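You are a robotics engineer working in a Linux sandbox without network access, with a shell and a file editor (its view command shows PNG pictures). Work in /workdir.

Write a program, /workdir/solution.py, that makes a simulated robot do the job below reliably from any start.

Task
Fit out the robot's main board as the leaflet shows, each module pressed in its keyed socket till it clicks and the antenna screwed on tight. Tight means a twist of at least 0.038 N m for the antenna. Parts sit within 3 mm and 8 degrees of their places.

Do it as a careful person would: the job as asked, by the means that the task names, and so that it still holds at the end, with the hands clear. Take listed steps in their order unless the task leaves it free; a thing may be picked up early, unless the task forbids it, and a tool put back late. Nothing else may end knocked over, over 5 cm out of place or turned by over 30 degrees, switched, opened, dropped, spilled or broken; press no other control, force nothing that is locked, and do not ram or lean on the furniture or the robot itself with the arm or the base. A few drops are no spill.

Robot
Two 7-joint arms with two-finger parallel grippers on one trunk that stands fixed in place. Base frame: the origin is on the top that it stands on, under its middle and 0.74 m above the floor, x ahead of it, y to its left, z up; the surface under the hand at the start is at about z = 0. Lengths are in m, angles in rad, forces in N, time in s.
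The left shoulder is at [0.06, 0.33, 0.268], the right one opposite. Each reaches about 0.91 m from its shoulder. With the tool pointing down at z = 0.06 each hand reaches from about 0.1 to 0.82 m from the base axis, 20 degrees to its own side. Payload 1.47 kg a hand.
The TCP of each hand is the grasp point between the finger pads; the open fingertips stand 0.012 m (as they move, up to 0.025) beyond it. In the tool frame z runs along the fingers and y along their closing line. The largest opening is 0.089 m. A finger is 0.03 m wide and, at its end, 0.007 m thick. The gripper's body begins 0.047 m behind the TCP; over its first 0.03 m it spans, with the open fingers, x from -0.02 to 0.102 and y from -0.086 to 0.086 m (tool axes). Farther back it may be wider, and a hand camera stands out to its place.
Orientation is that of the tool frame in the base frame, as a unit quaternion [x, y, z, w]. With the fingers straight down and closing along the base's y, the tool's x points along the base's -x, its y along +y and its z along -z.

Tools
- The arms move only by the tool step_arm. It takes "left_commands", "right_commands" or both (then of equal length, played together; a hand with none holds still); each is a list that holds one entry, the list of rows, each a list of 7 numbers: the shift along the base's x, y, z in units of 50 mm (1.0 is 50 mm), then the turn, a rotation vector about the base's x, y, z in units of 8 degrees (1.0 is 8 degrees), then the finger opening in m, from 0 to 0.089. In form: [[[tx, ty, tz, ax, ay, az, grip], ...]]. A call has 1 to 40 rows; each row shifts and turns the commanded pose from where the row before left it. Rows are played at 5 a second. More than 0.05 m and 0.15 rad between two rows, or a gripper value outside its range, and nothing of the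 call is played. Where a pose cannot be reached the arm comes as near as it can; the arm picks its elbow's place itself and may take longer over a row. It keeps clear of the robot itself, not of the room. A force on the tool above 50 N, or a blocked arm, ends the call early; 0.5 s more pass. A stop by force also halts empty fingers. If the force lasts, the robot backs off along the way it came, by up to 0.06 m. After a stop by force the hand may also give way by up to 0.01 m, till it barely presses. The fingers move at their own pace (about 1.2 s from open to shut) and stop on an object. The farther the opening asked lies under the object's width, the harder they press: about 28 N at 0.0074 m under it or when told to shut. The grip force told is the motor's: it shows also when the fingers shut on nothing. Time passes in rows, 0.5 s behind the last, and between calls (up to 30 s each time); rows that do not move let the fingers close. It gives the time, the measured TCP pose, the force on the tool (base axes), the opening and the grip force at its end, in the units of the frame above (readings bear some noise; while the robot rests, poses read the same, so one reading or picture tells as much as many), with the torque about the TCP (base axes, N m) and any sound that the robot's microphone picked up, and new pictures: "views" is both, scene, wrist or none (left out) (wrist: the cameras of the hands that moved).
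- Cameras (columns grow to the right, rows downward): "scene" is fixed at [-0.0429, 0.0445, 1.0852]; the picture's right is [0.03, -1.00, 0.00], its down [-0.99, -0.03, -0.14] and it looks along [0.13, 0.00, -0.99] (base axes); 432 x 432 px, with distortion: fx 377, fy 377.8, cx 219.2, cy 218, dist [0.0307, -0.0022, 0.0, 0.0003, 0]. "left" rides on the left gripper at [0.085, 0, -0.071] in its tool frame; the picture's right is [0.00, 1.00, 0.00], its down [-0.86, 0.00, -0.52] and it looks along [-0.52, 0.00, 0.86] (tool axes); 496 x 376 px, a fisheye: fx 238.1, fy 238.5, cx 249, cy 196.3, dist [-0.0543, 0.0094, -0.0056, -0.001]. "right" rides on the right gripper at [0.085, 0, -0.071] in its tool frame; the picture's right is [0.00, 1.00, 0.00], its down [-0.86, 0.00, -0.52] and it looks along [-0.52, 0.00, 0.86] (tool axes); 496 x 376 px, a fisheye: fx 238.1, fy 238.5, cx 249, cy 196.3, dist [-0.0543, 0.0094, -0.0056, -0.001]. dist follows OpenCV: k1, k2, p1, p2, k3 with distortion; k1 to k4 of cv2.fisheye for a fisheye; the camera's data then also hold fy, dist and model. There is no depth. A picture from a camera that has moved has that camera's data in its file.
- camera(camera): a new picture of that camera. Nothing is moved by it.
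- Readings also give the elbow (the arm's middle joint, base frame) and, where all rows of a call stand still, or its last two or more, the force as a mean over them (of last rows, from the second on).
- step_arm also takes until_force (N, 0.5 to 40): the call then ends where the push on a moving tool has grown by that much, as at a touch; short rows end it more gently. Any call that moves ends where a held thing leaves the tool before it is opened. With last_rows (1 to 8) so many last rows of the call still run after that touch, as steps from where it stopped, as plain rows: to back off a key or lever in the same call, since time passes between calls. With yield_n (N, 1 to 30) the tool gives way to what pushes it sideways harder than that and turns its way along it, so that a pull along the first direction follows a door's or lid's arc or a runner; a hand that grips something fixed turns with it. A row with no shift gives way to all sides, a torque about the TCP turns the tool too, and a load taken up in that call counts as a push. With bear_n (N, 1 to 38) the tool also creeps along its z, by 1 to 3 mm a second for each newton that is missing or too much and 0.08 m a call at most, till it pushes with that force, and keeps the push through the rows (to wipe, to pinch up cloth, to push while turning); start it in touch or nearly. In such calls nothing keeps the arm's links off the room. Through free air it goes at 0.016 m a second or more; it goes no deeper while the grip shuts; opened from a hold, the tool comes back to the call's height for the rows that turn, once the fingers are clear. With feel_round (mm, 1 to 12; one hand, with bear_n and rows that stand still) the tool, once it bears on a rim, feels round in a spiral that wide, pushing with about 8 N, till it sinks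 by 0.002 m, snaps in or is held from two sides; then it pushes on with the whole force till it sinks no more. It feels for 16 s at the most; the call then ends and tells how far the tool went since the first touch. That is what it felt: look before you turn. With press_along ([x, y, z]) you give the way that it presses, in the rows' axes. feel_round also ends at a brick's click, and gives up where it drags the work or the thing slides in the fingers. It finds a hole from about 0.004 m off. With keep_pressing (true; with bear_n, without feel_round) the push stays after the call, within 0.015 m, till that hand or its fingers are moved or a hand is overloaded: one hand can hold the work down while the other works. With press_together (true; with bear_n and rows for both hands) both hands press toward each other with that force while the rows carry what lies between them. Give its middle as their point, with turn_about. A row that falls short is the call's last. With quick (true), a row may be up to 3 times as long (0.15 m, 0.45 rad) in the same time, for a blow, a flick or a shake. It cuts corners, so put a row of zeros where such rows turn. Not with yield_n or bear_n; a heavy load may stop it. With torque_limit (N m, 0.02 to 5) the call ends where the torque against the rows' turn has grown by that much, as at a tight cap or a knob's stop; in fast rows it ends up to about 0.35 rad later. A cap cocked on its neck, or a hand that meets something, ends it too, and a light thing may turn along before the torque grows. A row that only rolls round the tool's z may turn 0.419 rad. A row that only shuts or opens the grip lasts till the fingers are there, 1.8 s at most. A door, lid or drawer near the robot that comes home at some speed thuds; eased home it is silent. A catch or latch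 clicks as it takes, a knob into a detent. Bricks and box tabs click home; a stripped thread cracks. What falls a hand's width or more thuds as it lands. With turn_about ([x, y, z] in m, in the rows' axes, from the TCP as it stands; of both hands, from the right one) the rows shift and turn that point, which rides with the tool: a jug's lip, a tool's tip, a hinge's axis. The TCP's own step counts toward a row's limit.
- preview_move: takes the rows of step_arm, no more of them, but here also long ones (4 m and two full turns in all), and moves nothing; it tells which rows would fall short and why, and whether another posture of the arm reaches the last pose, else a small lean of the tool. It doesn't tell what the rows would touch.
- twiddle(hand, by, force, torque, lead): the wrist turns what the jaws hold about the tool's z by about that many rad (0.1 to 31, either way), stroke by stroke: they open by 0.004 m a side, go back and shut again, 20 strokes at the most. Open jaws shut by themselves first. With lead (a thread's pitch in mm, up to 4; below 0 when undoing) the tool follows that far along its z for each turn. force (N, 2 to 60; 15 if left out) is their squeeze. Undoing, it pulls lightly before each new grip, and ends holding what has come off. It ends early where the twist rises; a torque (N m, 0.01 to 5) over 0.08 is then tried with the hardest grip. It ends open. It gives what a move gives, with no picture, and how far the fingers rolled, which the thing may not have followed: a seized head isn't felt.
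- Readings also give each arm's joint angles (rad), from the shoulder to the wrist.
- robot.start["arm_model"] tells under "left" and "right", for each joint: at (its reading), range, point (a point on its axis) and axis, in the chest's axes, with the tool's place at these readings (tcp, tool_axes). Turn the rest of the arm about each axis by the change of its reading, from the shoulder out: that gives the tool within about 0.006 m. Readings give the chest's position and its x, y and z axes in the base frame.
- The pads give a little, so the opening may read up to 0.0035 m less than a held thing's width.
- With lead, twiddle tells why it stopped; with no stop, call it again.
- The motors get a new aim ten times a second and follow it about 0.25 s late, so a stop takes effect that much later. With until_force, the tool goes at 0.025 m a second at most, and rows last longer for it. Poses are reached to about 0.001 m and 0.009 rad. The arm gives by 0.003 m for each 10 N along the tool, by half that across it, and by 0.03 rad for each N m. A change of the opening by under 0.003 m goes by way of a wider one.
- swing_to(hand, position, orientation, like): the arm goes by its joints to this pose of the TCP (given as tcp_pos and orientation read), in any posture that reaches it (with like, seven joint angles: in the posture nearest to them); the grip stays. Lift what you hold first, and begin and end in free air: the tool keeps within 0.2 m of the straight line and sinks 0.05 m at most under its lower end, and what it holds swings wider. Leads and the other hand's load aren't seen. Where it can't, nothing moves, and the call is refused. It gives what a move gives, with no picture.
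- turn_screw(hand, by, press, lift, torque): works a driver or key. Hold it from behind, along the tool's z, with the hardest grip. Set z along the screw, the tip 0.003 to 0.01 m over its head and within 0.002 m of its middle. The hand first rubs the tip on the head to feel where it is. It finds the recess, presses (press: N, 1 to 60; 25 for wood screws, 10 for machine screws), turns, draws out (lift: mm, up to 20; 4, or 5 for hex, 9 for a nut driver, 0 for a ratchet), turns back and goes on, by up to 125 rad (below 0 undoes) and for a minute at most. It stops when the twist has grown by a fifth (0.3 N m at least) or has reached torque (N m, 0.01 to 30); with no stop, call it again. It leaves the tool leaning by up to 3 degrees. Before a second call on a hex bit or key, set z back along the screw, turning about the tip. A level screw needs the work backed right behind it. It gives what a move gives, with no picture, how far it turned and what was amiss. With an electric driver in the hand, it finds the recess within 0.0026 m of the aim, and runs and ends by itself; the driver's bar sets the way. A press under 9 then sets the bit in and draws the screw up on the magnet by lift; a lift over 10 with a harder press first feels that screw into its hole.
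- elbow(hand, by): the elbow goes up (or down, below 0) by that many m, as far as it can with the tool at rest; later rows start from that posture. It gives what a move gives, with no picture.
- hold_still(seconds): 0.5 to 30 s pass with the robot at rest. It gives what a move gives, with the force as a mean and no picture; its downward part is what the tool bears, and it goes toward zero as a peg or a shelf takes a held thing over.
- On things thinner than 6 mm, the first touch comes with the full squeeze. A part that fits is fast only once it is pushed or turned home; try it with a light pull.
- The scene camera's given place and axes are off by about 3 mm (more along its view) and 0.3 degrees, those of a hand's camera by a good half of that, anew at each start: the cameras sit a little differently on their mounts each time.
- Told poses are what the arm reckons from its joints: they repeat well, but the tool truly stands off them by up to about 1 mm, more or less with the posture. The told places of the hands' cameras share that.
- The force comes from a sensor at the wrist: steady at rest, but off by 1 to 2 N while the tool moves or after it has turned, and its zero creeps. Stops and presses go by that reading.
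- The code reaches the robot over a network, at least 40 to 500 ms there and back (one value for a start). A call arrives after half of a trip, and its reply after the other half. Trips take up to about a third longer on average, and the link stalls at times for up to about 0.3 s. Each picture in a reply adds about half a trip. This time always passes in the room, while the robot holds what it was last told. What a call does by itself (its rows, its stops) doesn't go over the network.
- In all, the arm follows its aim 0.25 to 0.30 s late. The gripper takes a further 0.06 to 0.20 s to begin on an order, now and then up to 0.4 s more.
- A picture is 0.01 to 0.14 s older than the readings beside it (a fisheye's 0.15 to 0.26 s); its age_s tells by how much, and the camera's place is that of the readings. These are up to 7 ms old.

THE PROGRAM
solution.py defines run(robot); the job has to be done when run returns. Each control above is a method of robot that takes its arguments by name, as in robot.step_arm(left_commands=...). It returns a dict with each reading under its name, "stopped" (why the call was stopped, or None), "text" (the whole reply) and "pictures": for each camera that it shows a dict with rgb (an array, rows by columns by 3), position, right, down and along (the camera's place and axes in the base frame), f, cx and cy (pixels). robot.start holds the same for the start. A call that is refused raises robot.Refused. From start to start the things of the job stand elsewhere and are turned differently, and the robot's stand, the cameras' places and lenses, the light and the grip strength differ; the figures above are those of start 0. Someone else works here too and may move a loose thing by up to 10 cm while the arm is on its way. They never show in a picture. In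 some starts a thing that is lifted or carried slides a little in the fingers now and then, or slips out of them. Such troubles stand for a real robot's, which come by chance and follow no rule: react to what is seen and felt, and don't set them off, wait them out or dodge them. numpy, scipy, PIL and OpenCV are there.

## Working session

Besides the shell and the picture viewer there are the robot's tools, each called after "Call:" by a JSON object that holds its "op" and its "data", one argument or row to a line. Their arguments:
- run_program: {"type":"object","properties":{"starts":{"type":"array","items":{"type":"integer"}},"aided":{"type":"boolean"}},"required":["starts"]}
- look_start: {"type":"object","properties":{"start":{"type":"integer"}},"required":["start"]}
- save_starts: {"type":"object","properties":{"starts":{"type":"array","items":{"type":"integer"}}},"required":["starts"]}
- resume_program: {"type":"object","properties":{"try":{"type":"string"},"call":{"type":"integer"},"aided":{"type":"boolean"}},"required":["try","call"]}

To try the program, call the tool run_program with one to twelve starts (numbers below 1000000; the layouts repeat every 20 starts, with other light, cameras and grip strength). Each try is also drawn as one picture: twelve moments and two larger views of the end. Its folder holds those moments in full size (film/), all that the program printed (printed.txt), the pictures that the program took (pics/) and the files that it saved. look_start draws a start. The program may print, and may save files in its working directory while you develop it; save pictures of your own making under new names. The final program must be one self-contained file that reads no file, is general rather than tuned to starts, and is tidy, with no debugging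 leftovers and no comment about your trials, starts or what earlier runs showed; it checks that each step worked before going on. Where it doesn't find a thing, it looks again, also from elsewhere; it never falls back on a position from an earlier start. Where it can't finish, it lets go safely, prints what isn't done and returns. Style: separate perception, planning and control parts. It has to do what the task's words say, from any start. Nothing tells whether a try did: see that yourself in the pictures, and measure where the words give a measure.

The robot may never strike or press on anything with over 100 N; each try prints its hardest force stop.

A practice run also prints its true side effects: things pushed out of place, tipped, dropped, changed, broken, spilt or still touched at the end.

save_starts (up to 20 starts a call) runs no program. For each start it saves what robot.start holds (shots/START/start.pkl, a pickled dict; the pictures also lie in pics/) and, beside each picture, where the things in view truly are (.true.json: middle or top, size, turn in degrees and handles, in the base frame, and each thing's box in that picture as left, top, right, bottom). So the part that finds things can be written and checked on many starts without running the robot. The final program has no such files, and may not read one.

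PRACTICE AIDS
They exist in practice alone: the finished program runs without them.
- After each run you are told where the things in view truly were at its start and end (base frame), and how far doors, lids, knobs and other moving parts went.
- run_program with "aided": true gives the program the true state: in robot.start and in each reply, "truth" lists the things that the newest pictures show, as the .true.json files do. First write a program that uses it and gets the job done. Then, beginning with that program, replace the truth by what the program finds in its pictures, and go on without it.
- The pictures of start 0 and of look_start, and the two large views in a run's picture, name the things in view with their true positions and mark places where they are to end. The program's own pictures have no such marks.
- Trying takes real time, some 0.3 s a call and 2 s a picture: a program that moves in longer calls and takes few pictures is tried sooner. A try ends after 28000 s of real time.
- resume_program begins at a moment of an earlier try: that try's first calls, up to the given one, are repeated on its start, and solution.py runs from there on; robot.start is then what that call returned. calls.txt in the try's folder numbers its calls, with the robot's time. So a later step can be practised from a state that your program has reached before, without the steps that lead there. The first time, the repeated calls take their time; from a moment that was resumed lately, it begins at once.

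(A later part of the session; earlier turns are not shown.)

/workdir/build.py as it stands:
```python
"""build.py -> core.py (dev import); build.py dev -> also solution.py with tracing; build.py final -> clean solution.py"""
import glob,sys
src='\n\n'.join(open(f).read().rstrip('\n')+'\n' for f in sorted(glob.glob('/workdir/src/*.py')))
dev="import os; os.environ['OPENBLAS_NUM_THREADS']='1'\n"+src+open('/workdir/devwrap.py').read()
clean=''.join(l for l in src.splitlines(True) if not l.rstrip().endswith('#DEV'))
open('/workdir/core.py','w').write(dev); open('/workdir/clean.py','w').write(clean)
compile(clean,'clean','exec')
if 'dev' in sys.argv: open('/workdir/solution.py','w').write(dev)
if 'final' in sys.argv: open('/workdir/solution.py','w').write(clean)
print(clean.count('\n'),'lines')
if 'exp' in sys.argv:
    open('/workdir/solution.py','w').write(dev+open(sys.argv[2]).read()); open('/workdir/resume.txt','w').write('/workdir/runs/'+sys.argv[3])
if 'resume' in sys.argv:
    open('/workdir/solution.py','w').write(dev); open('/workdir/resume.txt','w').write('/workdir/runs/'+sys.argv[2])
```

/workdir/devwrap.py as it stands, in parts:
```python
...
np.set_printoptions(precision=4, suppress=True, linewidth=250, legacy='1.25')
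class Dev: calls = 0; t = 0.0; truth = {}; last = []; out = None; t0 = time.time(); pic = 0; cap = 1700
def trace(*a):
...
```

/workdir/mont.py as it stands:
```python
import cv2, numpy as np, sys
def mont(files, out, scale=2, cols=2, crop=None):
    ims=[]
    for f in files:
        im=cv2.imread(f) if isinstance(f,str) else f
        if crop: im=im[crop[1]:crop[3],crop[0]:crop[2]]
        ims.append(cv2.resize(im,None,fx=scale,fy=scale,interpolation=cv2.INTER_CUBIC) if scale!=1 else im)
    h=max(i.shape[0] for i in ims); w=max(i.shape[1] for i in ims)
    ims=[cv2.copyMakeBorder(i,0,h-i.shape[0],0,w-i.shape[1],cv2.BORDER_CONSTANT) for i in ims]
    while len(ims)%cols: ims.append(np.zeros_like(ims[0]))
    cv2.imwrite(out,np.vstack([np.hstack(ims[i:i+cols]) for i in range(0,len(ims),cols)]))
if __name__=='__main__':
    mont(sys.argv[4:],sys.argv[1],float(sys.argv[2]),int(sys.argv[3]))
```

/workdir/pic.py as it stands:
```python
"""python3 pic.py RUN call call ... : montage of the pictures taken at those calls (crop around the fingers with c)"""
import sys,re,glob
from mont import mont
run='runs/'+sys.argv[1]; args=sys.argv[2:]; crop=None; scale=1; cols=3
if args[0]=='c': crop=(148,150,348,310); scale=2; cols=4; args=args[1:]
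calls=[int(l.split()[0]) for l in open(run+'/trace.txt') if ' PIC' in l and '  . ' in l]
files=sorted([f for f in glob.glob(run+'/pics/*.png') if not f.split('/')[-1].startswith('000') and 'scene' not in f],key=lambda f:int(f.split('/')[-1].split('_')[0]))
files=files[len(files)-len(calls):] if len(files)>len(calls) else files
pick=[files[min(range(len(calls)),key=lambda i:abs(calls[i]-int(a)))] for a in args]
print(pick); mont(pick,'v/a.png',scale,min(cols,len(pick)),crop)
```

```bash
cd /workdir && sed -i 's/cap = 1700/cap = 2000/' devwrap.py && python3 build.py dev
```

```text
2667 lines
```

Call:
{"op": "run_program", "data": {
  "starts": [1,2,4,7,10,11,13,16],
  "aided": true
}}

```text
start 1: the program ran to its end; ended at 1154 s after 440 calls; force stops 0; side effects: none; picture: runs/033_start1/film.png
truly, at the start (base frame, m): gyro module middle [0.291, -0.188, 0.012], turned -61.0 degrees; processor board middle [0.446, -0.181, 0.013], turned -140.0 degrees; fuse middle [0.428, 0.112, 0.004], turned 29.0 degrees; fuse middle [0.468, 0.285, 0.014], turned -42.0 degrees; relay middle [0.278, -0.436, 0.014], turned -101.0 degrees; capacitor middle [0.134, -0.166, 0.023], turned -178.0 degrees; capacitor middle [0.557, -0.229, 0.023], turned 63.0 degrees; driver card middle [0.228, 0.252, 0.006], turned -26.0 degrees; driver card middle [0.251, 0.176, 0.025], turned -13.0 degrees; driver card middle [0.359, 0.065, 0.021], turned -117.0 degrees; driver card middle [0.314, 0.07, 0.023], turned 17.0 degrees; radio module middle [0.202, -0.237, 0.011], turned -99.0 degrees; antenna middle [0.302, -0.349, 0.038], turned -90.0 degrees; leaflet middle [0.617, 0.039, 0.133], turned -85.0 degrees
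truly, at the end (base frame, m): processor board middle [0.334, -0.05, 0.04], turned -90.0 degrees; fuse middle [0.271, -0.014, 0.041], turned 89.0 degrees; fuse middle [0.27, -0.05, 0.04], turned 90.0 degrees; relay middle [0.272, -0.086, 0.041], turned -90.0 degrees; capacitor middle [0.394, -0.074, 0.05], turned -90.0 degrees; capacitor middle [0.394, -0.026, 0.05], turned -89.0 degrees; driver card middle [0.305, -0.114, 0.047], turned -90.0 degrees; driver card middle [0.355, -0.114, 0.047], turned -90.0 degrees; driver card middle [0.356, 0.014, 0.048], turned -90.0 degrees; driver card middle [0.305, 0.013, 0.048], turned -90.0 degrees; radio module middle [0.342, -0.05, 0.06], turned -93.0 degrees; antenna middle [0.342, -0.05, 0.094], turned -138.0 degrees
The gyro module is in its place.
The processor board is in its place.
The relay is in its place.
The fuse is in its place.
The fuse is in its place.
Setback: the capacitor is not as it was seen before.
The capacitor is in its place.
The capacitor is in its place.
The driver card is in its place.
The driver card is in its place.
The driver card is in its place.
Setback: the driver card has slid in the fingers.
Setback: the driver card has slid in the fingers.
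Setback: the driver card has slid in the fingers.
The driver card is in its place.
Setback: the radio module has slid in the fingers.
Setback: the radio module has slipped out of the fingers.
The radio module is in its place.
The antenna is in its place.
The main board is fitted out.
sim 1154 real 1368 cpu 132 calls 440

start 2: the program ran to its end; ended at 593 s after 255 calls; force stops 0; side effects: mod relay is still touched; picture: runs/033_start2/film.png
truly, at the start (base frame, m): gyro module middle [0.016, 0.108, 0.008], turned 66.0 degrees; processor board middle [0.324, -0.277, 0.015], turned 178.0 degrees; fuse middle [0.109, 0.19, 0.004], turned -97.0 degrees; fuse middle [0.168, 0.112, 0.014], turned 154.0 degrees; relay middle [0.173, -0.406, 0.014], turned -113.0 degrees; capacitor middle [0.026, -0.248, 0.023], turned -25.0 degrees; capacitor middle [0.354, -0.128, 0.023], turned -73.0 degrees; driver card middle [0.228, 0.12, 0.011], turned 84.0 degrees; driver card middle [0.352, 0.355, 0.021], turned 170.0 degrees; driver card middle [0.084, 0.005, 0.021], turned 37.0 degrees; driver card middle [0.081, 0.166, 0.021], turned -136.0 degrees; radio module middle [0.218, -0.413, 0.013], turned -167.0 degrees; antenna middle [0.202, -0.299, 0.038], turned -90.0 degrees; leaflet middle [0.495, 0.014, 0.133], turned -91.0 degrees
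truly, at the end (base frame, m): processor board middle [0.234, 0.0, 0.04], turned -90.0 degrees; fuse middle [0.109, 0.19, 0.004], turned -97.0 degrees; fuse middle [0.168, 0.112, 0.014], turned 154.0 degrees; relay middle [0.243, -0.464, 0.04], turned 30.0 degrees; capacitor middle [0.026, -0.248, 0.023], turned -25.0 degrees; capacitor middle [0.354, -0.128, 0.023], turned -73.0 degrees; driver card middle [0.228, 0.12, 0.011], turned 84.0 degrees; driver card middle [0.352, 0.355, 0.021], turned 170.0 degrees; driver card middle [0.084, 0.005, 0.021], turned 37.0 degrees; driver card middle [0.081, 0.166, 0.021], turned -136.0 degrees; radio module middle [0.218, -0.413, 0.013], turned -167.0 degrees; antenna middle [0.202, -0.299, 0.038], turned -90.0 degrees
The gyro module is in its place.
The processor board is in its place.
Setback: the relay is not as it was seen before.
Setback: the relay has slid in the fingers.
Setback: the relay has slid in the fingers.
Setback: the relay does not go into its socket.
Setback: the relay has slid in the fingers.
Setback: something is in the way where the relay was to be put down.
Setback: something is in the way where the relay was to be put down.
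Setback: something is in the way where the relay was to be put down.
Setback: something is in the way where the relay was to be put down.
Setback: something is in the way where the relay was to be put down.
Setback: something is in the way where the relay was to be put down.
Setback: something is in the way where the relay was to be put down.
Setback: something is in the way where the relay was to be put down.
Giving up: too many tries at the same step.
Not done: 1 x relay, 2 x fuse, 2 x capacitor, 4 x driver card, 1 x radio module, 1 x antenna, tightening the antenna.
sim 593 real 712 cpu 91 calls 255

start 4: the program ran to its end; ended at 994 s after 381 calls; force stops 0; side effects: none; picture: runs/033_start4/film.png
truly, at the start (base frame, m): gyro module middle [0.22, 0.033, 0.008], turned 40.0 degrees; processor board middle [0.312, -0.673, 0.013], turned 126.0 degrees; fuse middle [0.384, -0.132, 0.004], turned 9.0 degrees; relay middle [0.162, -0.239, 0.014], turned 78.0 degrees; capacitor middle [0.37, -0.369, 0.023], turned 52.0 degrees; capacitor middle [0.125, -0.584, 0.023], turned -85.0 degrees; driver card middle [0.226, -0.04, 0.021], turned 81.0 degrees; driver card middle [0.477, -0.068, 0.021], turned 44.0 degrees; driver card middle [0.541, 0.013, 0.021], turned 12.0 degrees; driver card middle [0.142, -0.182, 0.021], turned -150.0 degrees; radio module middle [0.187, -0.358, 0.013], turned -94.0 degrees; antenna middle [0.302, -0.549, 0.038], turned -90.0 degrees; leaflet middle [0.628, -0.266, 0.133], turned -85.0 degrees
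truly, at the end (base frame, m): processor board middle [0.334, -0.25, 0.04], turned -90.0 degrees; capacitor middle [0.394, -0.226, 0.05], turned -89.0 degrees; capacitor middle [0.394, -0.274, 0.05], turned -89.0 degrees; driver card middle [0.304, -0.313, 0.048], turned -90.0 degrees; driver card middle [0.304, -0.186, 0.048], turned -89.0 degrees; driver card middle [0.355, -0.313, 0.048], turned -90.0 degrees; driver card middle [0.356, -0.187, 0.048], turned -90.0 degrees; antenna middle [0.342, -0.25, 0.094], turned -110.0 degrees
The gyro module is in its place.
The processor board is in its place.
The relay is in its place.
The fuse is in its place.
The fuse is in its place.
The capacitor is in its place.
The capacitor is in its place.
The driver card is in its place.
Setback: the left arm was stopped on its way (out of reach).
The driver card is in its place.
The driver card is in its place.
The driver card is in its place.
The radio module is in its place.
The antenna is in its place.
The main board is fitted out.
sim 994 real 1155 cpu 111 calls 381

start 7: the program ran to its end; ended at 1110 s after 356 calls; force stops 0; side effects: none; picture: runs/033_start7/film.png
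truly, at the start (base frame, m): gyro module middle [0.186, 0.08, 0.008], turned -141.0 degrees; processor board middle [0.342, -0.474, 0.013], turned -76.0 degrees; fuse middle [0.23, 0.32, 0.014], turned -12.0 degrees; fuse middle [0.311, 0.058, 0.014], turned -171.0 degrees; relay middle [0.431, -0.265, 0.011], turned -92.0 degrees; capacitor middle [0.179, -0.126, 0.023], turned 56.0 degrees; capacitor middle [0.464, -0.103, 0.023], turned 165.0 degrees; driver card middle [0.089, 0.132, 0.021], turned 49.0 degrees; driver card middle [0.434, 0.217, 0.006], turned -177.0 degrees; driver card middle [0.457, 0.327, 0.021], turned -113.0 degrees; driver card middle [0.462, 0.193, 0.021], turned 122.0 degrees; radio module middle [0.336, -0.163, 0.011], turned 73.0 degrees; antenna middle [0.302, -0.349, 0.038], turned -90.0 degrees; leaflet middle [0.61, 0.019, 0.133], turned -90.0 degrees
truly, at the end (base frame, m): processor board middle [0.334, -0.05, 0.04], turned -90.0 degrees; fuse middle [0.269, -0.05, 0.041], turned 90.0 degrees; fuse middle [0.27, -0.014, 0.04], turned 90.0 degrees; relay middle [0.272, -0.086, 0.041], turned -90.0 degrees; capacitor middle [0.394, -0.026, 0.05], turned -88.0 degrees; capacitor middle [0.394, -0.074, 0.05], turned -89.0 degrees; driver card middle [0.356, -0.115, 0.048], turned -89.0 degrees; driver card middle [0.305, -0.114, 0.047], turned -90.0 degrees; driver card middle [0.305, 0.014, 0.047], turned -90.0 degrees; driver card middle [0.355, 0.015, 0.048], turned -90.0 degrees; radio module middle [0.342, -0.05, 0.062], turned -93.0 degrees; antenna middle [0.341, -0.05, 0.096], turned -27.0 degrees
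The gyro module is in its place.
The processor board is in its place.
Setback: the relay has slid in the fingers.
The relay is in its place.
The fuse is in its place.
The fuse is in its place.
The capacitor is in its place.
The capacitor is in its place.
The driver card is in its place.
The driver card is in its place.
The driver card is in its place.
The driver card is in its place.
The radio module is in its place.
Setback: the antenna has slid in the fingers.
Setback: the antenna has slid in the fingers.
The antenna is in its place.
The main board is fitted out.
sim 1110 real 1246 cpu 124 calls 356

start 10: the program ran to its end; ended at 761 s after 213 calls; force stops 0; side effects: none; picture: runs/033_start10/film.png
truly, at the start (base frame, m): gyro module middle [0.359, -0.192, 0.012], turned 150.0 degrees; processor board middle [0.206, -0.171, 0.014], turned -1.0 degrees; fuse middle [0.401, 0.229, 0.004], turned -100.0 degrees; fuse middle [0.253, 0.339, 0.004], turned 16.0 degrees; relay middle [0.287, -0.166, 0.014], turned 134.0 degrees; capacitor middle [0.438, -0.381, 0.023], turned 25.0 degrees; capacitor middle [0.397, -0.284, 0.023], turned 176.0 degrees; driver card middle [0.186, 0.173, 0.023], turned -68.0 degrees; driver card middle [0.195, 0.084, 0.021], turned -172.0 degrees; driver card middle [0.084, -0.027, 0.021], turned 157.0 degrees; driver card middle [0.099, 0.074, 0.021], turned 46.0 degrees; radio module middle [0.234, -0.397, 0.013], turned -150.0 degrees; antenna middle [0.252, -0.349, 0.038], turned -90.0 degrees; leaflet middle [0.574, -0.085, 0.133], turned -97.0 degrees
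truly, at the end (base frame, m): processor board middle [0.284, -0.05, 0.04], turned -90.0 degrees; fuse middle [0.22, -0.013, 0.041], turned -88.0 degrees; fuse middle [0.253, 0.339, 0.004], turned 16.0 degrees; relay middle [0.223, -0.086, 0.041], turned -91.0 degrees; capacitor middle [0.438, -0.381, 0.023], turned 25.0 degrees; capacitor middle [0.397, -0.284, 0.023], turned 176.0 degrees; driver card middle [0.186, 0.173, 0.023], turned -68.0 degrees; driver card middle [0.195, 0.084, 0.021], turned -172.0 degrees; driver card middle [0.084, -0.027, 0.021], turned 157.0 degrees; driver card middle [0.099, 0.074, 0.021], turned 46.0 degrees; radio module middle [0.234, -0.397, 0.013], turned -150.0 degrees; antenna middle [0.252, -0.349, 0.038], turned -90.0 degrees
The gyro module is in its place.
The processor board is in its place.
The relay is in its place.
The fuse is in its place.
Setback: there is no way to take hold of the fuse.
Setback: there is no way to take hold of the fuse.
Setback: there is no way to take hold of the fuse.
Setback: there is no way to take hold of the fuse.
Setback: there is no way to take hold of the fuse.
Setback: there is no way to take hold of the fuse.
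Setback: there is no way to take hold of the fuse.
Setback: there is no way to take hold of the fuse.
Giving up: too many tries at the same step.
Not done: 1 x fuse, 2 x capacitor, 4 x driver card, 1 x radio module, 1 x antenna, tightening the antenna.
sim 761 real 1185 cpu 295 calls 213

start 11: the program ran to its end; ended at 1017 s after 321 calls; force stops 0; side effects: none; picture: runs/033_start11/film.png
truly, at the start (base frame, m): gyro module middle [0.359, 0.066, 0.008], turned -54.0 degrees; processor board middle [0.422, -0.263, 0.015], turned -90.0 degrees; fuse middle [0.485, -0.075, 0.014], turned 85.0 degrees; fuse middle [0.476, 0.104, 0.014], turned 179.0 degrees; relay middle [0.268, -0.465, 0.014], turned -129.0 degrees; capacitor middle [0.132, -0.216, 0.023], turned 94.0 degrees; capacitor middle [0.316, -0.166, 0.016], turned 0.0 degrees; driver card middle [0.093, 0.219, 0.021], turned -125.0 degrees; driver card middle [0.438, 0.314, 0.021], turned -81.0 degrees; driver card middle [0.142, 0.208, 0.021], turned 169.0 degrees; driver card middle [0.46, 0.158, 0.021], turned 154.0 degrees; radio module middle [0.479, -0.347, 0.013], turned -64.0 degrees; antenna middle [0.302, -0.349, 0.038], turned -90.0 degrees; leaflet middle [0.628, -0.038, 0.133], turned -97.0 degrees
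truly, at the end (base frame, m): processor board middle [0.334, -0.05, 0.04], turned -90.0 degrees; fuse middle [0.27, -0.014, 0.04], turned 90.0 degrees; fuse middle [0.27, -0.05, 0.04], turned -90.0 degrees; relay middle [0.272, -0.086, 0.041], turned -90.0 degrees; capacitor middle [0.394, -0.026, 0.05], turned -91.0 degrees; capacitor middle [0.394, -0.074, 0.05], turned -91.0 degrees; driver card middle [0.355, -0.114, 0.047], turned -89.0 degrees; driver card middle [0.305, -0.113, 0.048], turned -90.0 degrees; driver card middle [0.306, 0.014, 0.048], turned -91.0 degrees; driver card middle [0.355, 0.014, 0.047], turned -90.0 degrees; radio module middle [0.342, -0.05, 0.06], turned -92.0 degrees; antenna middle [0.343, -0.048, 0.095], turned -133.0 degrees
The gyro module is in its place.
The processor board is in its place.
The relay is in its place.
The fuse is in its place.
The fuse is in its place.
The capacitor is in its place.
The capacitor is in its place.
The driver card is in its place.
The driver card is in its place.
The driver card is in its place.
The driver card is in its place.
The radio module is in its place.
The antenna is in its place.
The main board is fitted out.
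sim 1016 real 1176 cpu 132 calls 321

start 13: the program ran to its end; ended at 828 s after 876 calls; force stops 0; side effects: none; picture: runs/033_start13/film.png
truly, at the start (base frame, m): gyro module middle [0.404, 0.054, 0.008], turned -106.0 degrees; processor board middle [0.476, -0.358, 0.013], turned 2.0 degrees; fuse middle [0.074, 0.11, 0.014], turned -1.0 degrees; fuse middle [0.408, 0.221, 0.014], turned 26.0 degrees; relay middle [0.097, -0.422, 0.014], turned 65.0 degrees; capacitor middle [0.28, -0.459, 0.023], turned -31.0 degrees; capacitor middle [0.153, -0.361, 0.012], turned 81.0 degrees; driver card middle [0.148, 0.136, 0.021], turned -43.0 degrees; driver card middle [0.42, 0.001, 0.021], turned 3.0 degrees; driver card middle [0.403, -0.076, 0.021], turned 44.0 degrees; driver card middle [0.313, 0.025, 0.008], turned 90.0 degrees; radio module middle [0.408, -0.305, 0.013], turned 163.0 degrees; antenna middle [0.252, -0.399, 0.038], turned -90.0 degrees; leaflet middle [0.574, -0.069, 0.133], turned -100.0 degrees
truly, at the end (base frame, m): gyro module middle [0.284, -0.1, 0.034], turned -90.0 degrees; processor board middle [0.284, -0.1, 0.04], turned -90.0 degrees; fuse middle [0.22, -0.064, 0.04], turned 90.0 degrees; fuse middle [0.22, -0.1, 0.04], turned 90.0 degrees; relay middle [0.222, -0.136, 0.041], turned -89.0 degrees; capacitor middle [0.344, -0.076, 0.05], turned -93.0 degrees; capacitor middle [0.153, -0.361, 0.012], turned 81.0 degrees; driver card middle [0.148, 0.136, 0.021], turned -43.0 degrees; driver card middle [0.42, 0.001, 0.021], turned 3.0 degrees; driver card middle [0.403, -0.076, 0.021], turned 44.0 degrees; driver card middle [0.313, 0.025, 0.008], turned 90.0 degrees; radio module middle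 [0.408, -0.305, 0.013], turned 163.0 degrees; antenna middle [0.34, -0.541, 0.028], turned -162.0 degrees
The gyro module is in its place.
Setback: the processor board has slid in the fingers.
The processor board is in its place.
The relay is in its place.
The fuse is in its place.
Setback: the fuse has slipped out of the fingers.
The fuse is in its place.
The capacitor is in its place.
Setback: there is no way to take hold of the capacitor.
Setback: there is no way to take hold of the capacitor.
Setback: there is no way to take hold of the capacitor.
Setback: there is no way to take hold of the capacitor.
Setback: there is no way to take hold of the capacitor.
Setback: there is no way to take hold of the capacitor.
Setback: there is no way to take hold of the capacitor.
Giving up: too many tries at the same step.
Not done: 1 x capacitor, 4 x driver card, 1 x radio module, 1 x antenna, tightening the antenna.
sim 819 real 1340 cpu 183 calls 876

start 16: the program ran to its end; ended at 1292 s after 574 calls; force stops 0; side effects: none; picture: runs/033_start16/film.png
truly, at the start (base frame, m): gyro module middle [0.324, 0.164, 0.008], turned 120.0 degrees; processor board middle [0.043, -0.583, 0.013], turned -39.0 degrees; fuse middle [-0.04, -0.124, 0.014], turned -30.0 degrees; fuse middle [0.326, -0.137, 0.014], turned -11.0 degrees; relay middle [0.127, -0.49, 0.011], turned -31.0 degrees; capacitor middle [0.138, -0.392, 0.014], turned 58.0 degrees; capacitor middle [0.34, -0.628, 0.023], turned -164.0 degrees; driver card middle [0.154, -0.124, 0.008], turned 90.0 degrees; driver card middle [0.357, -0.08, 0.021], turned 134.0 degrees; driver card middle [0.456, -0.036, 0.021], turned -109.0 degrees; driver card middle [0.21, -0.372, 0.008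], turned 90.0 degrees; radio module middle [0.311, -0.63, 0.011], turned 0.0 degrees; antenna middle [0.202, -0.549, 0.038], turned -90.0 degrees; leaflet middle [0.505, -0.296, 0.133], turned -92.0 degrees
truly, at the end (base frame, m): processor board middle [0.234, -0.25, 0.04], turned -90.0 degrees; fuse middle [-0.04, -0.124, 0.014], turned -30.0 degrees; relay middle [0.172, -0.286, 0.041], turned -91.0 degrees; capacitor middle [0.138, -0.392, 0.014], turned 58.0 degrees; capacitor middle [0.34, -0.628, 0.023], turned -164.0 degrees; driver card middle [0.357, -0.08, 0.021], turned 134.0 degrees; driver card middle [0.456, -0.036, 0.021], turned -109.0 degrees; driver card middle [0.21, -0.372, 0.008], turned 90.0 degrees; radio module middle [0.311, -0.63, 0.011], turned 0.0 degrees; antenna middle [0.202, -0.549, 0.038], turned -90.0 degrees
The gyro module is in its place.
The processor board is in its place.
The relay is in its place.
The fuse is in its place.
Setback: there is no way to take hold of the fuse.
Setback: there is no way to take hold of the fuse.
Setback: there is no way to take hold of the fuse.
DEV CAP
sim 1290 real 3003 cpu 539 calls 575
```

```bash
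cd /workdir; t(){ awk -v a=$2 -v b=$3 '$1>=a && $1<=b && $2 ~ /^[0-9.]+$/' runs/$1/trace.txt | grep -v "preview_move\| go \|ROUND" | cut -c1-${4:-200}; }; grep -n "PICK relay" runs/033_start2/trace.txt | head -3; t 033_start2 120 185 | grep -v "step_arm . [0-9]*  \[" 
```

```text
274: 130  349.4 PICK relay right moves 1 axis 0 tilt 25 opening 0.036 tcp [ 0.18   -0.4087  0.0403]
324: 163  393.5 PICK relay right moves 1 axis 0 tilt 20 opening 0.036 tcp [ 0.1543 -0.4682  0.0397]
 122  332.4    . swing_to l   [238.5 711.5 328.8] w 0.0596  
 126  340.1 examine relay q 5.2 lead 264 [False False] at 0.174 -0.407 0.014 tilt 0 TRUE-EST(-0.8 0.9 0.0 tilt 0 yaw -0.4)
 128  344.6 examine relay q 5.1 lead 233 [False False False] at 0.174 -0.406 0.014 tilt 0 TRUE-EST(-0.7 0.2 0.4 tilt 0 yaw 0.0)
 130  349.4 examine relay q 5.1 lead 838 [False False False] at 0.174 -0.406 0.014 tilt 0 TRUE-EST(-0.7 0.0 0.4 tilt 0 yaw 0.0)
 130  349.4       bare antenna share 0.10 of 1952, gain 2.2
 130  349.4 PICK relay right moves 1 axis 0 tilt 25 opening 0.036 tcp [ 0.18   -0.4087  0.0403]
 132  356.1       bare relay share 1.00 of 2024, gain -6.1
 132  356.1 sight relay True (mm -0.5 -0.0 -0.2 deg 0.0 -0.0 0.3) at 0.173 -0.406 0.013 tilt 0 TRUE-EST(-0.1 0.0 0.6 tilt 0 yaw -0.2)
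 132  356.1 SETBACK the relay is not as it was seen before
 138  362.6       bare relay share 1.00 of 2347, gain -6.1
 138  362.6       bare relay share 1.00 of 1598, gain -6.1
 138  362.6 examine relay q -6.0 lead -24137 [True True] at 0.162 -0.403 0.008 tilt 90 TRUE-EST(10.6 -2.8 6.0 tilt 0 yaw -57.5)
 142  367.1       bare relay share 1.00 of 1534, gain -6.1
 142  367.1       bare relay share 1.00 of 2298, gain -6.1
 142  367.1 examine relay q -6.0 lead -23449 [True True] at 0.160 -0.407 0.008 tilt 90 TRUE-EST(13.3 1.3 6.0 tilt 0 yaw -17.6)
 148  381.7    spot [ 0.152 -0.464] 4.58 [('rel', 12573, 4.6)]
 156  389.8    . swing_to r   [ 129.  -430.5  101.7] w 0.0364  
 163  393.5 examine relay q 5.1 lead 362 [False False] at 0.150 -0.467 0.014 tilt 0 TRUE-EST(-0.3 -0.5 0.3 tilt 0 yaw -0.7)
 163  393.5       bare antenna share 0.12 of 331, gain 1.2
 163  393.5 PICK relay right moves 1 axis 0 tilt 20 opening 0.036 tcp [ 0.1543 -0.4682  0.0397]
 165  398.5 sight relay False (mm -0.4 0.0 0.1 deg 0.0 0.0 -0.1) at 0.150 -0.467 0.014 tilt 0 TRUE-EST(0.0 -0.5 0.2 tilt 0 yaw -0.6)
 165  398.5       bare antenna share 0.12 of 556, gain 1.3
 166  401.8    . step_arm r 11 {'until_force': 7} [ 153.1 -468.5   40.6] w 0.0364 PIC 
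 166  401.8 sight relay False (mm 0.0 -0.2 0.1 deg 0.0 0.0 -0.0) at 0.150 -0.467 0.014 tilt 0 TRUE-EST(-0.0 -0.3 0.2 tilt 0 yaw -0.6)
 168  405.5 held firm 4291 slid 4289 swung 5610 area 2468 (mm -0.3 0.0 -0.2 deg 0.0 -0.0 0.0) (mm -0.2 0.0 -0.3 deg 0.0 -0.0 0.0) (mm -7.2 -0.1 8.9 deg -0.0 -44.3 0.0)
 168  405.5 sight_held relay q 3.3 at 0.143 -0.464 0.029 tilt 44 TRUE-EST(5.9 -3.4 9.1 tilt 0 yaw 0.0)
 168  405.5 DROP relay seat None tilt 24 part tilt 0 [ 0.38 -0.48 -0.  ]
 170  412.2 held firm 9043 slid 10604 swung 11072 area 1637 (mm 0.1 -0.2 0.0 deg -0.0 -0.0 -0.0) (mm -0.3 0.1 -9.4 deg 0.0 0.0 0.0) (mm 0.9 0.1 -9.5 deg 0.0 6.8 0.0)
 170  412.2 sight_held relay q 5.2 at 0.381 -0.480 0.044 tilt 0 TRUE-EST(-0.6 -0.6 2.4 tilt 44 yaw 0.3)
 170  412.2 SETBACK the relay has slid in the fingers
 170  412.2 DROP relay seat None tilt 24 part tilt 0 [ 0.38 -0.48 -0.  ]
 172  414.5 held firm 10385 slid 11207 swung 12746 area 1890 (mm -0.3 -0.0 -0.1 deg 0.0 0.0 0.0) (mm -0.4 0.2 -9.0 deg 0.0 0.0 0.0) (mm 1.8 -0.2 -8.1 deg 0.0 19.8 -0.0)
 172  414.5 sight_held relay q 4.8 at 0.380 -0.478 0.049 tilt 20 TRUE-EST(-0.6 -2.7 -5.2 tilt 44 yaw -0.1)
 172  414.5 SETBACK the relay has slid in the fingers
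 172  414.5 DROP relay seat 0 tilt 5 part tilt 0 [ 0.1702 -0.0362  0.0278]
 174  421.3 held firm 12520 slid 12540 swung 12303 area 2604 (mm -0.2 -0.1 -0.1 deg 0.0 0.0 -0.0) (mm -0.0 -0.1 -0.4 deg 0.0 0.0 -0.0) (mm 0.2 -0.1 0.0 deg -0.0 4.1 0.0)
 174  421.3 sight_held relay q 4.6 at 0.170 -0.038 0.070 tilt 0 TRUE-EST(-4.7 -0.3 -4.6 tilt 25 yaw 0.1)
 174  421.3 bench (mm 3.0 0.6 -0.5 deg 0.0 -0.0 0.0)
 175  423.9    . step_arm r 22 {'until_force': 3} [161.2 -35.3  72.2] w 0.0221  [stopped in row 7 (right hand): force]
 176  433.6    . step_arm r 3 {'bear_n': 20, 'feel_round': 3} [159.4 -33.7  69. ] w 0.0221  [the right tool went since the first touch: [-0.0019, 0.0016, -0.0029] stopped in row 3 (right hand): it san
 176  433.6 pressed [-0.0723 -1.1629  6.9052] False F [-0.92, -0.85, 9.33] T [0.01, 0.08, -0.03]
 176  433.6 pressed [-0.0723 -1.1629  6.9052] False F [-0.92, -0.85, 9.33] T [0.01, 0.08, -0.03]
 177  435.4 held firm 12442 slid 12496 swung 12510 area 2572 (mm -0.4 -0.0 -0.2 deg 0.0 -0.0 -0.0) (mm -0.1 -0.0 -0.6 deg 0.0 -0.0 -0.0) (mm -0.1 0.0 -0.8 deg 0.0 -1.3 -0.0)
 177  435.4 sight_held relay q 4.7 at 0.171 -0.035 0.076 tilt 3 TRUE-EST(-5.4 -0.2 -4.7 tilt 24 yaw -0.3)
 177  435.4 bench (mm 2.8 0.7 -0.6 deg 0.0 -0.0 0.0)
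 178  438.1    . step_arm r 24 {'until_force': 3} [159.7 -36.3  72. ] w 0.0221  [stopped in row 8 (right hand): force]
 179  453.3    . step_arm r 3 {'bear_n': 20, 'feel_round': 4} [156.1 -36.8  68.5] w 0.0221  [the right tool went since the first touch: [-0.004, -0.0007, -0.0019] stopped in row 3 (right hand): it san
 179  453.3 pressed [ 0.3361 -1.6381  7.7199] False F [-1.57, -0.08, 8.8] T [0.04, 0.1, -0.02]
 179  453.3 pressed [ 0.3361 -1.6381  7.7199] False F [-1.57, -0.08, 8.8] T [0.04, 0.1, -0.02]
 180  455.1 held firm 12810 slid 12801 swung 12713 area 2594 (mm -0.1 -0.1 -0.0 deg -0.0 -0.0 0.0) (mm -0.0 -0.1 -0.0 deg -0.0 -0.0 0.0) (mm -0.3 0.1 0.7 deg 0.0 24.0 0.0)
 180  455.1 sight_held relay q 4.8 at 0.170 -0.036 0.076 tilt 6 TRUE-EST(-4.9 0.2 -4.8 tilt 29 yaw 0.1)
 180  455.1 bench (mm 2.9 0.5 -0.5 deg 0.0 -0.0 0.0)
 181  458.1    . step_arm r 25 {'until_force': 3} [159.9 -36.2  72. ] w 0.0221  [stopped in row 9 (right hand): force]
 182  465.4    . step_arm r 3 {'bear_n': 20, 'feel_round': 5} [158.8 -38.   69.1] w 0.0221  [the right tool went since the first touch: [-0.0015, -0.002, -0.0016] stopped in row 3 (right hand): it san
 182  465.4 pressed [ 0.1772 -1.3391  7.3918] False F [-2.53, -0.45, 8.02] T [-0.01, 0.08, 0.05]
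 182  465.4 pressed [ 0.1772 -1.3391  7.3918] False F [-2.53, -0.45, 8.02] T [-0.01, 0.08, 0.05]
 183  467.1 held firm 12378 slid 12423 swung 12110 area 2563 (mm 0.1 -0.1 0.0 deg -0.0 -0.0 -0.0) (mm 0.1 -0.1 -0.0 deg -0.0 0.0 -0.0) (mm 0.2 -0.1 0.2 deg -0.0 22.2 0.0)
 183  467.1 sight_held relay q 4.6 at 0.171 -0.037 0.075 tilt 3 TRUE-EST(-5.1 -0.5 -5.4 tilt 25 yaw -0.4)
 183  467.1 DROP relay seat None tilt 4 part tilt 0 [ 0.4 -0.4 -0. ]
 184  470.2    . swing_to r   [158.4 -37.9  95.8] w 0.0221  
```

```bash
cd /workdir && python3 pic.py 033_start2 c 165 166 168 170 172 174 177 186; awk '$1>=183 && $1<=200' runs/033_start2/trace.txt | grep -v "preview_move\| go \|ROUND" | cut -c1-170
```

```text
['runs/033_start2/pics/197_right.png', 'runs/033_start2/pics/198_right.png', 'runs/033_start2/pics/201_right.png', 'runs/033_start2/pics/203_right.png', 'runs/033_start2/pics/205_right.png', 'runs/033_start2/pics/207_right.png', 'runs/033_start2/pics/211_right.png', 'runs/033_start2/pics/221_right.png']
 183  467.1    . step_arm r 5  [158.4 -38.   95.8] w 0.0221 PIC 
 183  467.1 held firm 12378 slid 12423 swung 12110 area 2563 (mm 0.1 -0.1 0.0 deg -0.0 -0.0 -0.0) (mm 0.1 -0.1 -0.0 deg -0.0 0.0 -0.0) (mm 0.2 -0.1 0.2 deg -0.0 22.2 0.0)
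 183  467.1 sight_held relay q 4.6 at 0.171 -0.037 0.075 tilt 3 TRUE-EST(-5.1 -0.5 -5.4 tilt 25 yaw -0.4)
 183  467.1 DROP relay seat None tilt 4 part tilt 0 [ 0.4 -0.4 -0. ]
 184  470.2    . swing_to r   [158.4 -37.9  95.8] w 0.0221  
 186  475.2    . step_arm r 20  [ 399.9 -411.1   62.5] w 0.0221 PIC 
 186  475.2 held firm 11610 slid 12287 swung 12304 area 2562 (mm 0.0 0.2 0.1 deg 0.0 -0.0 -0.0) (mm 0.1 -0.0 2.9 deg -0.0 0.0 0.0) (mm 0.1 -0.0 3.0 deg -0.0 0.2 0.0)
 186  475.2 sight_held relay q 4.8 at 0.400 -0.400 0.039 tilt 0 TRUE-EST(0.3 -5.2 -4.9 tilt 21 yaw -0.1)
 186  475.2 SETBACK the relay has slid in the fingers
 186  475.2 DROP relay seat None tilt 4 part tilt 0 [ 0.4 -0.4 -0. ]
 188  477.6    . step_arm r 3  [ 400.  -411.    62.5] w 0.0221 PIC 
 188  477.6 held firm 12213 slid 12212 swung 12207 area 2462 (mm 0.1 -0.1 -0.1 deg -0.0 0.0 0.0) (mm 0.1 -0.1 -0.1 deg -0.0 0.0 0.0) (mm 0.1 -0.1 -0.1 deg 0.0 0.2 0.0)
 188  477.6 sight_held relay q 4.8 at 0.400 -0.400 0.039 tilt 0 TRUE-EST(0.2 -4.3 -5.1 tilt 21 yaw -0.1)
 189  480.1    . step_arm r 17 {'until_force': 2.5} [ 400.3 -412.2   43.7] w 0.0221  [stopped in row 8 (right hand): force]
 189  480.1 put down at height 6.0 F [0.1, -0.1, 0.7] T [0.01, 0.03, 0.0]
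 190  481.5    . step_arm r 13 {'until_force': 2.5} [ 399.9 -410.6   43.5] w 0.0221  [stopped in row 3 (right hand): force]
 190  481.5 put down at height 5.8 F [0.1, 0.2, 0.0] T [0.0, -0.02, 0.01]
 191  482.9    . step_arm r 13 {'until_force': 2.5} [ 400.8 -412.4   43.7] w 0.0221  [stopped in row 4 (right hand): force]
 191  482.9 put down at height 6.0 F [0.3, -0.4, 0.7] T [0.0, 0.04, 0.0]
 192  484.4    . step_arm r 4  [ 400.4 -412.2   68.2] w 0.0221  
 192  484.4 SETBACK something is in the way where the relay was to be put down
 192  484.4 DROP relay seat None tilt 4 part tilt 0 [ 0.52 -0.42 -0.  ]
 194  486.0    . step_arm r 3  [ 399.7 -411.7  138.4] w 0.0221  
 195  488.5    . swing_to r   [ 399.8 -412.   138.2] w 0.0221  
 197  490.7    . step_arm r 6  [ 519.3 -430.7   62.1] w 0.0221 PIC 
 197  490.7 held firm 12085 slid 12075 swung 12094 area 2467 (mm 0.0 -0.1 -0.1 deg -0.0 0.0 0.0) (mm 0.1 -0.1 -0.2 deg -0.0 0.0 0.0) (mm 0.1 -0.0 -0.1 deg 0.0 0.4 0.0)
 197  490.7 sight_held relay q 4.7 at 0.520 -0.419 0.039 tilt 0 TRUE-EST(0.5 -4.7 -4.6 tilt 21 yaw 0.3)
 198  493.0    . step_arm r 16 {'until_force': 2.5} [ 520.3 -432.    43.4] w 0.0221  [stopped in row 7 (right hand): force]
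 198  493.0 put down at height 5.8 F [-0.2, -0.2, 0.2] T [0.01, -0.07, 0.0]
 199  494.6    . step_arm r 13 {'until_force': 2.5} [ 519.7 -431.1   43.3] w 0.0221  [stopped in row 4 (right hand): force]
 199  494.6 put down at height 5.7 F [-0.1, 0.0, 0.6] T [-0.02, 0.03, 0.01]
 200  496.0    . step_arm r 13 {'until_force': 2.5} [ 519.9 -431.2   43.3] w 0.0221  [stopped in row 4 (right hand): force]
 200  496.0 put down at height 5.7 F [0.3, -0.2, 0.3] T [-0.01, -0.01, -0.01]
```

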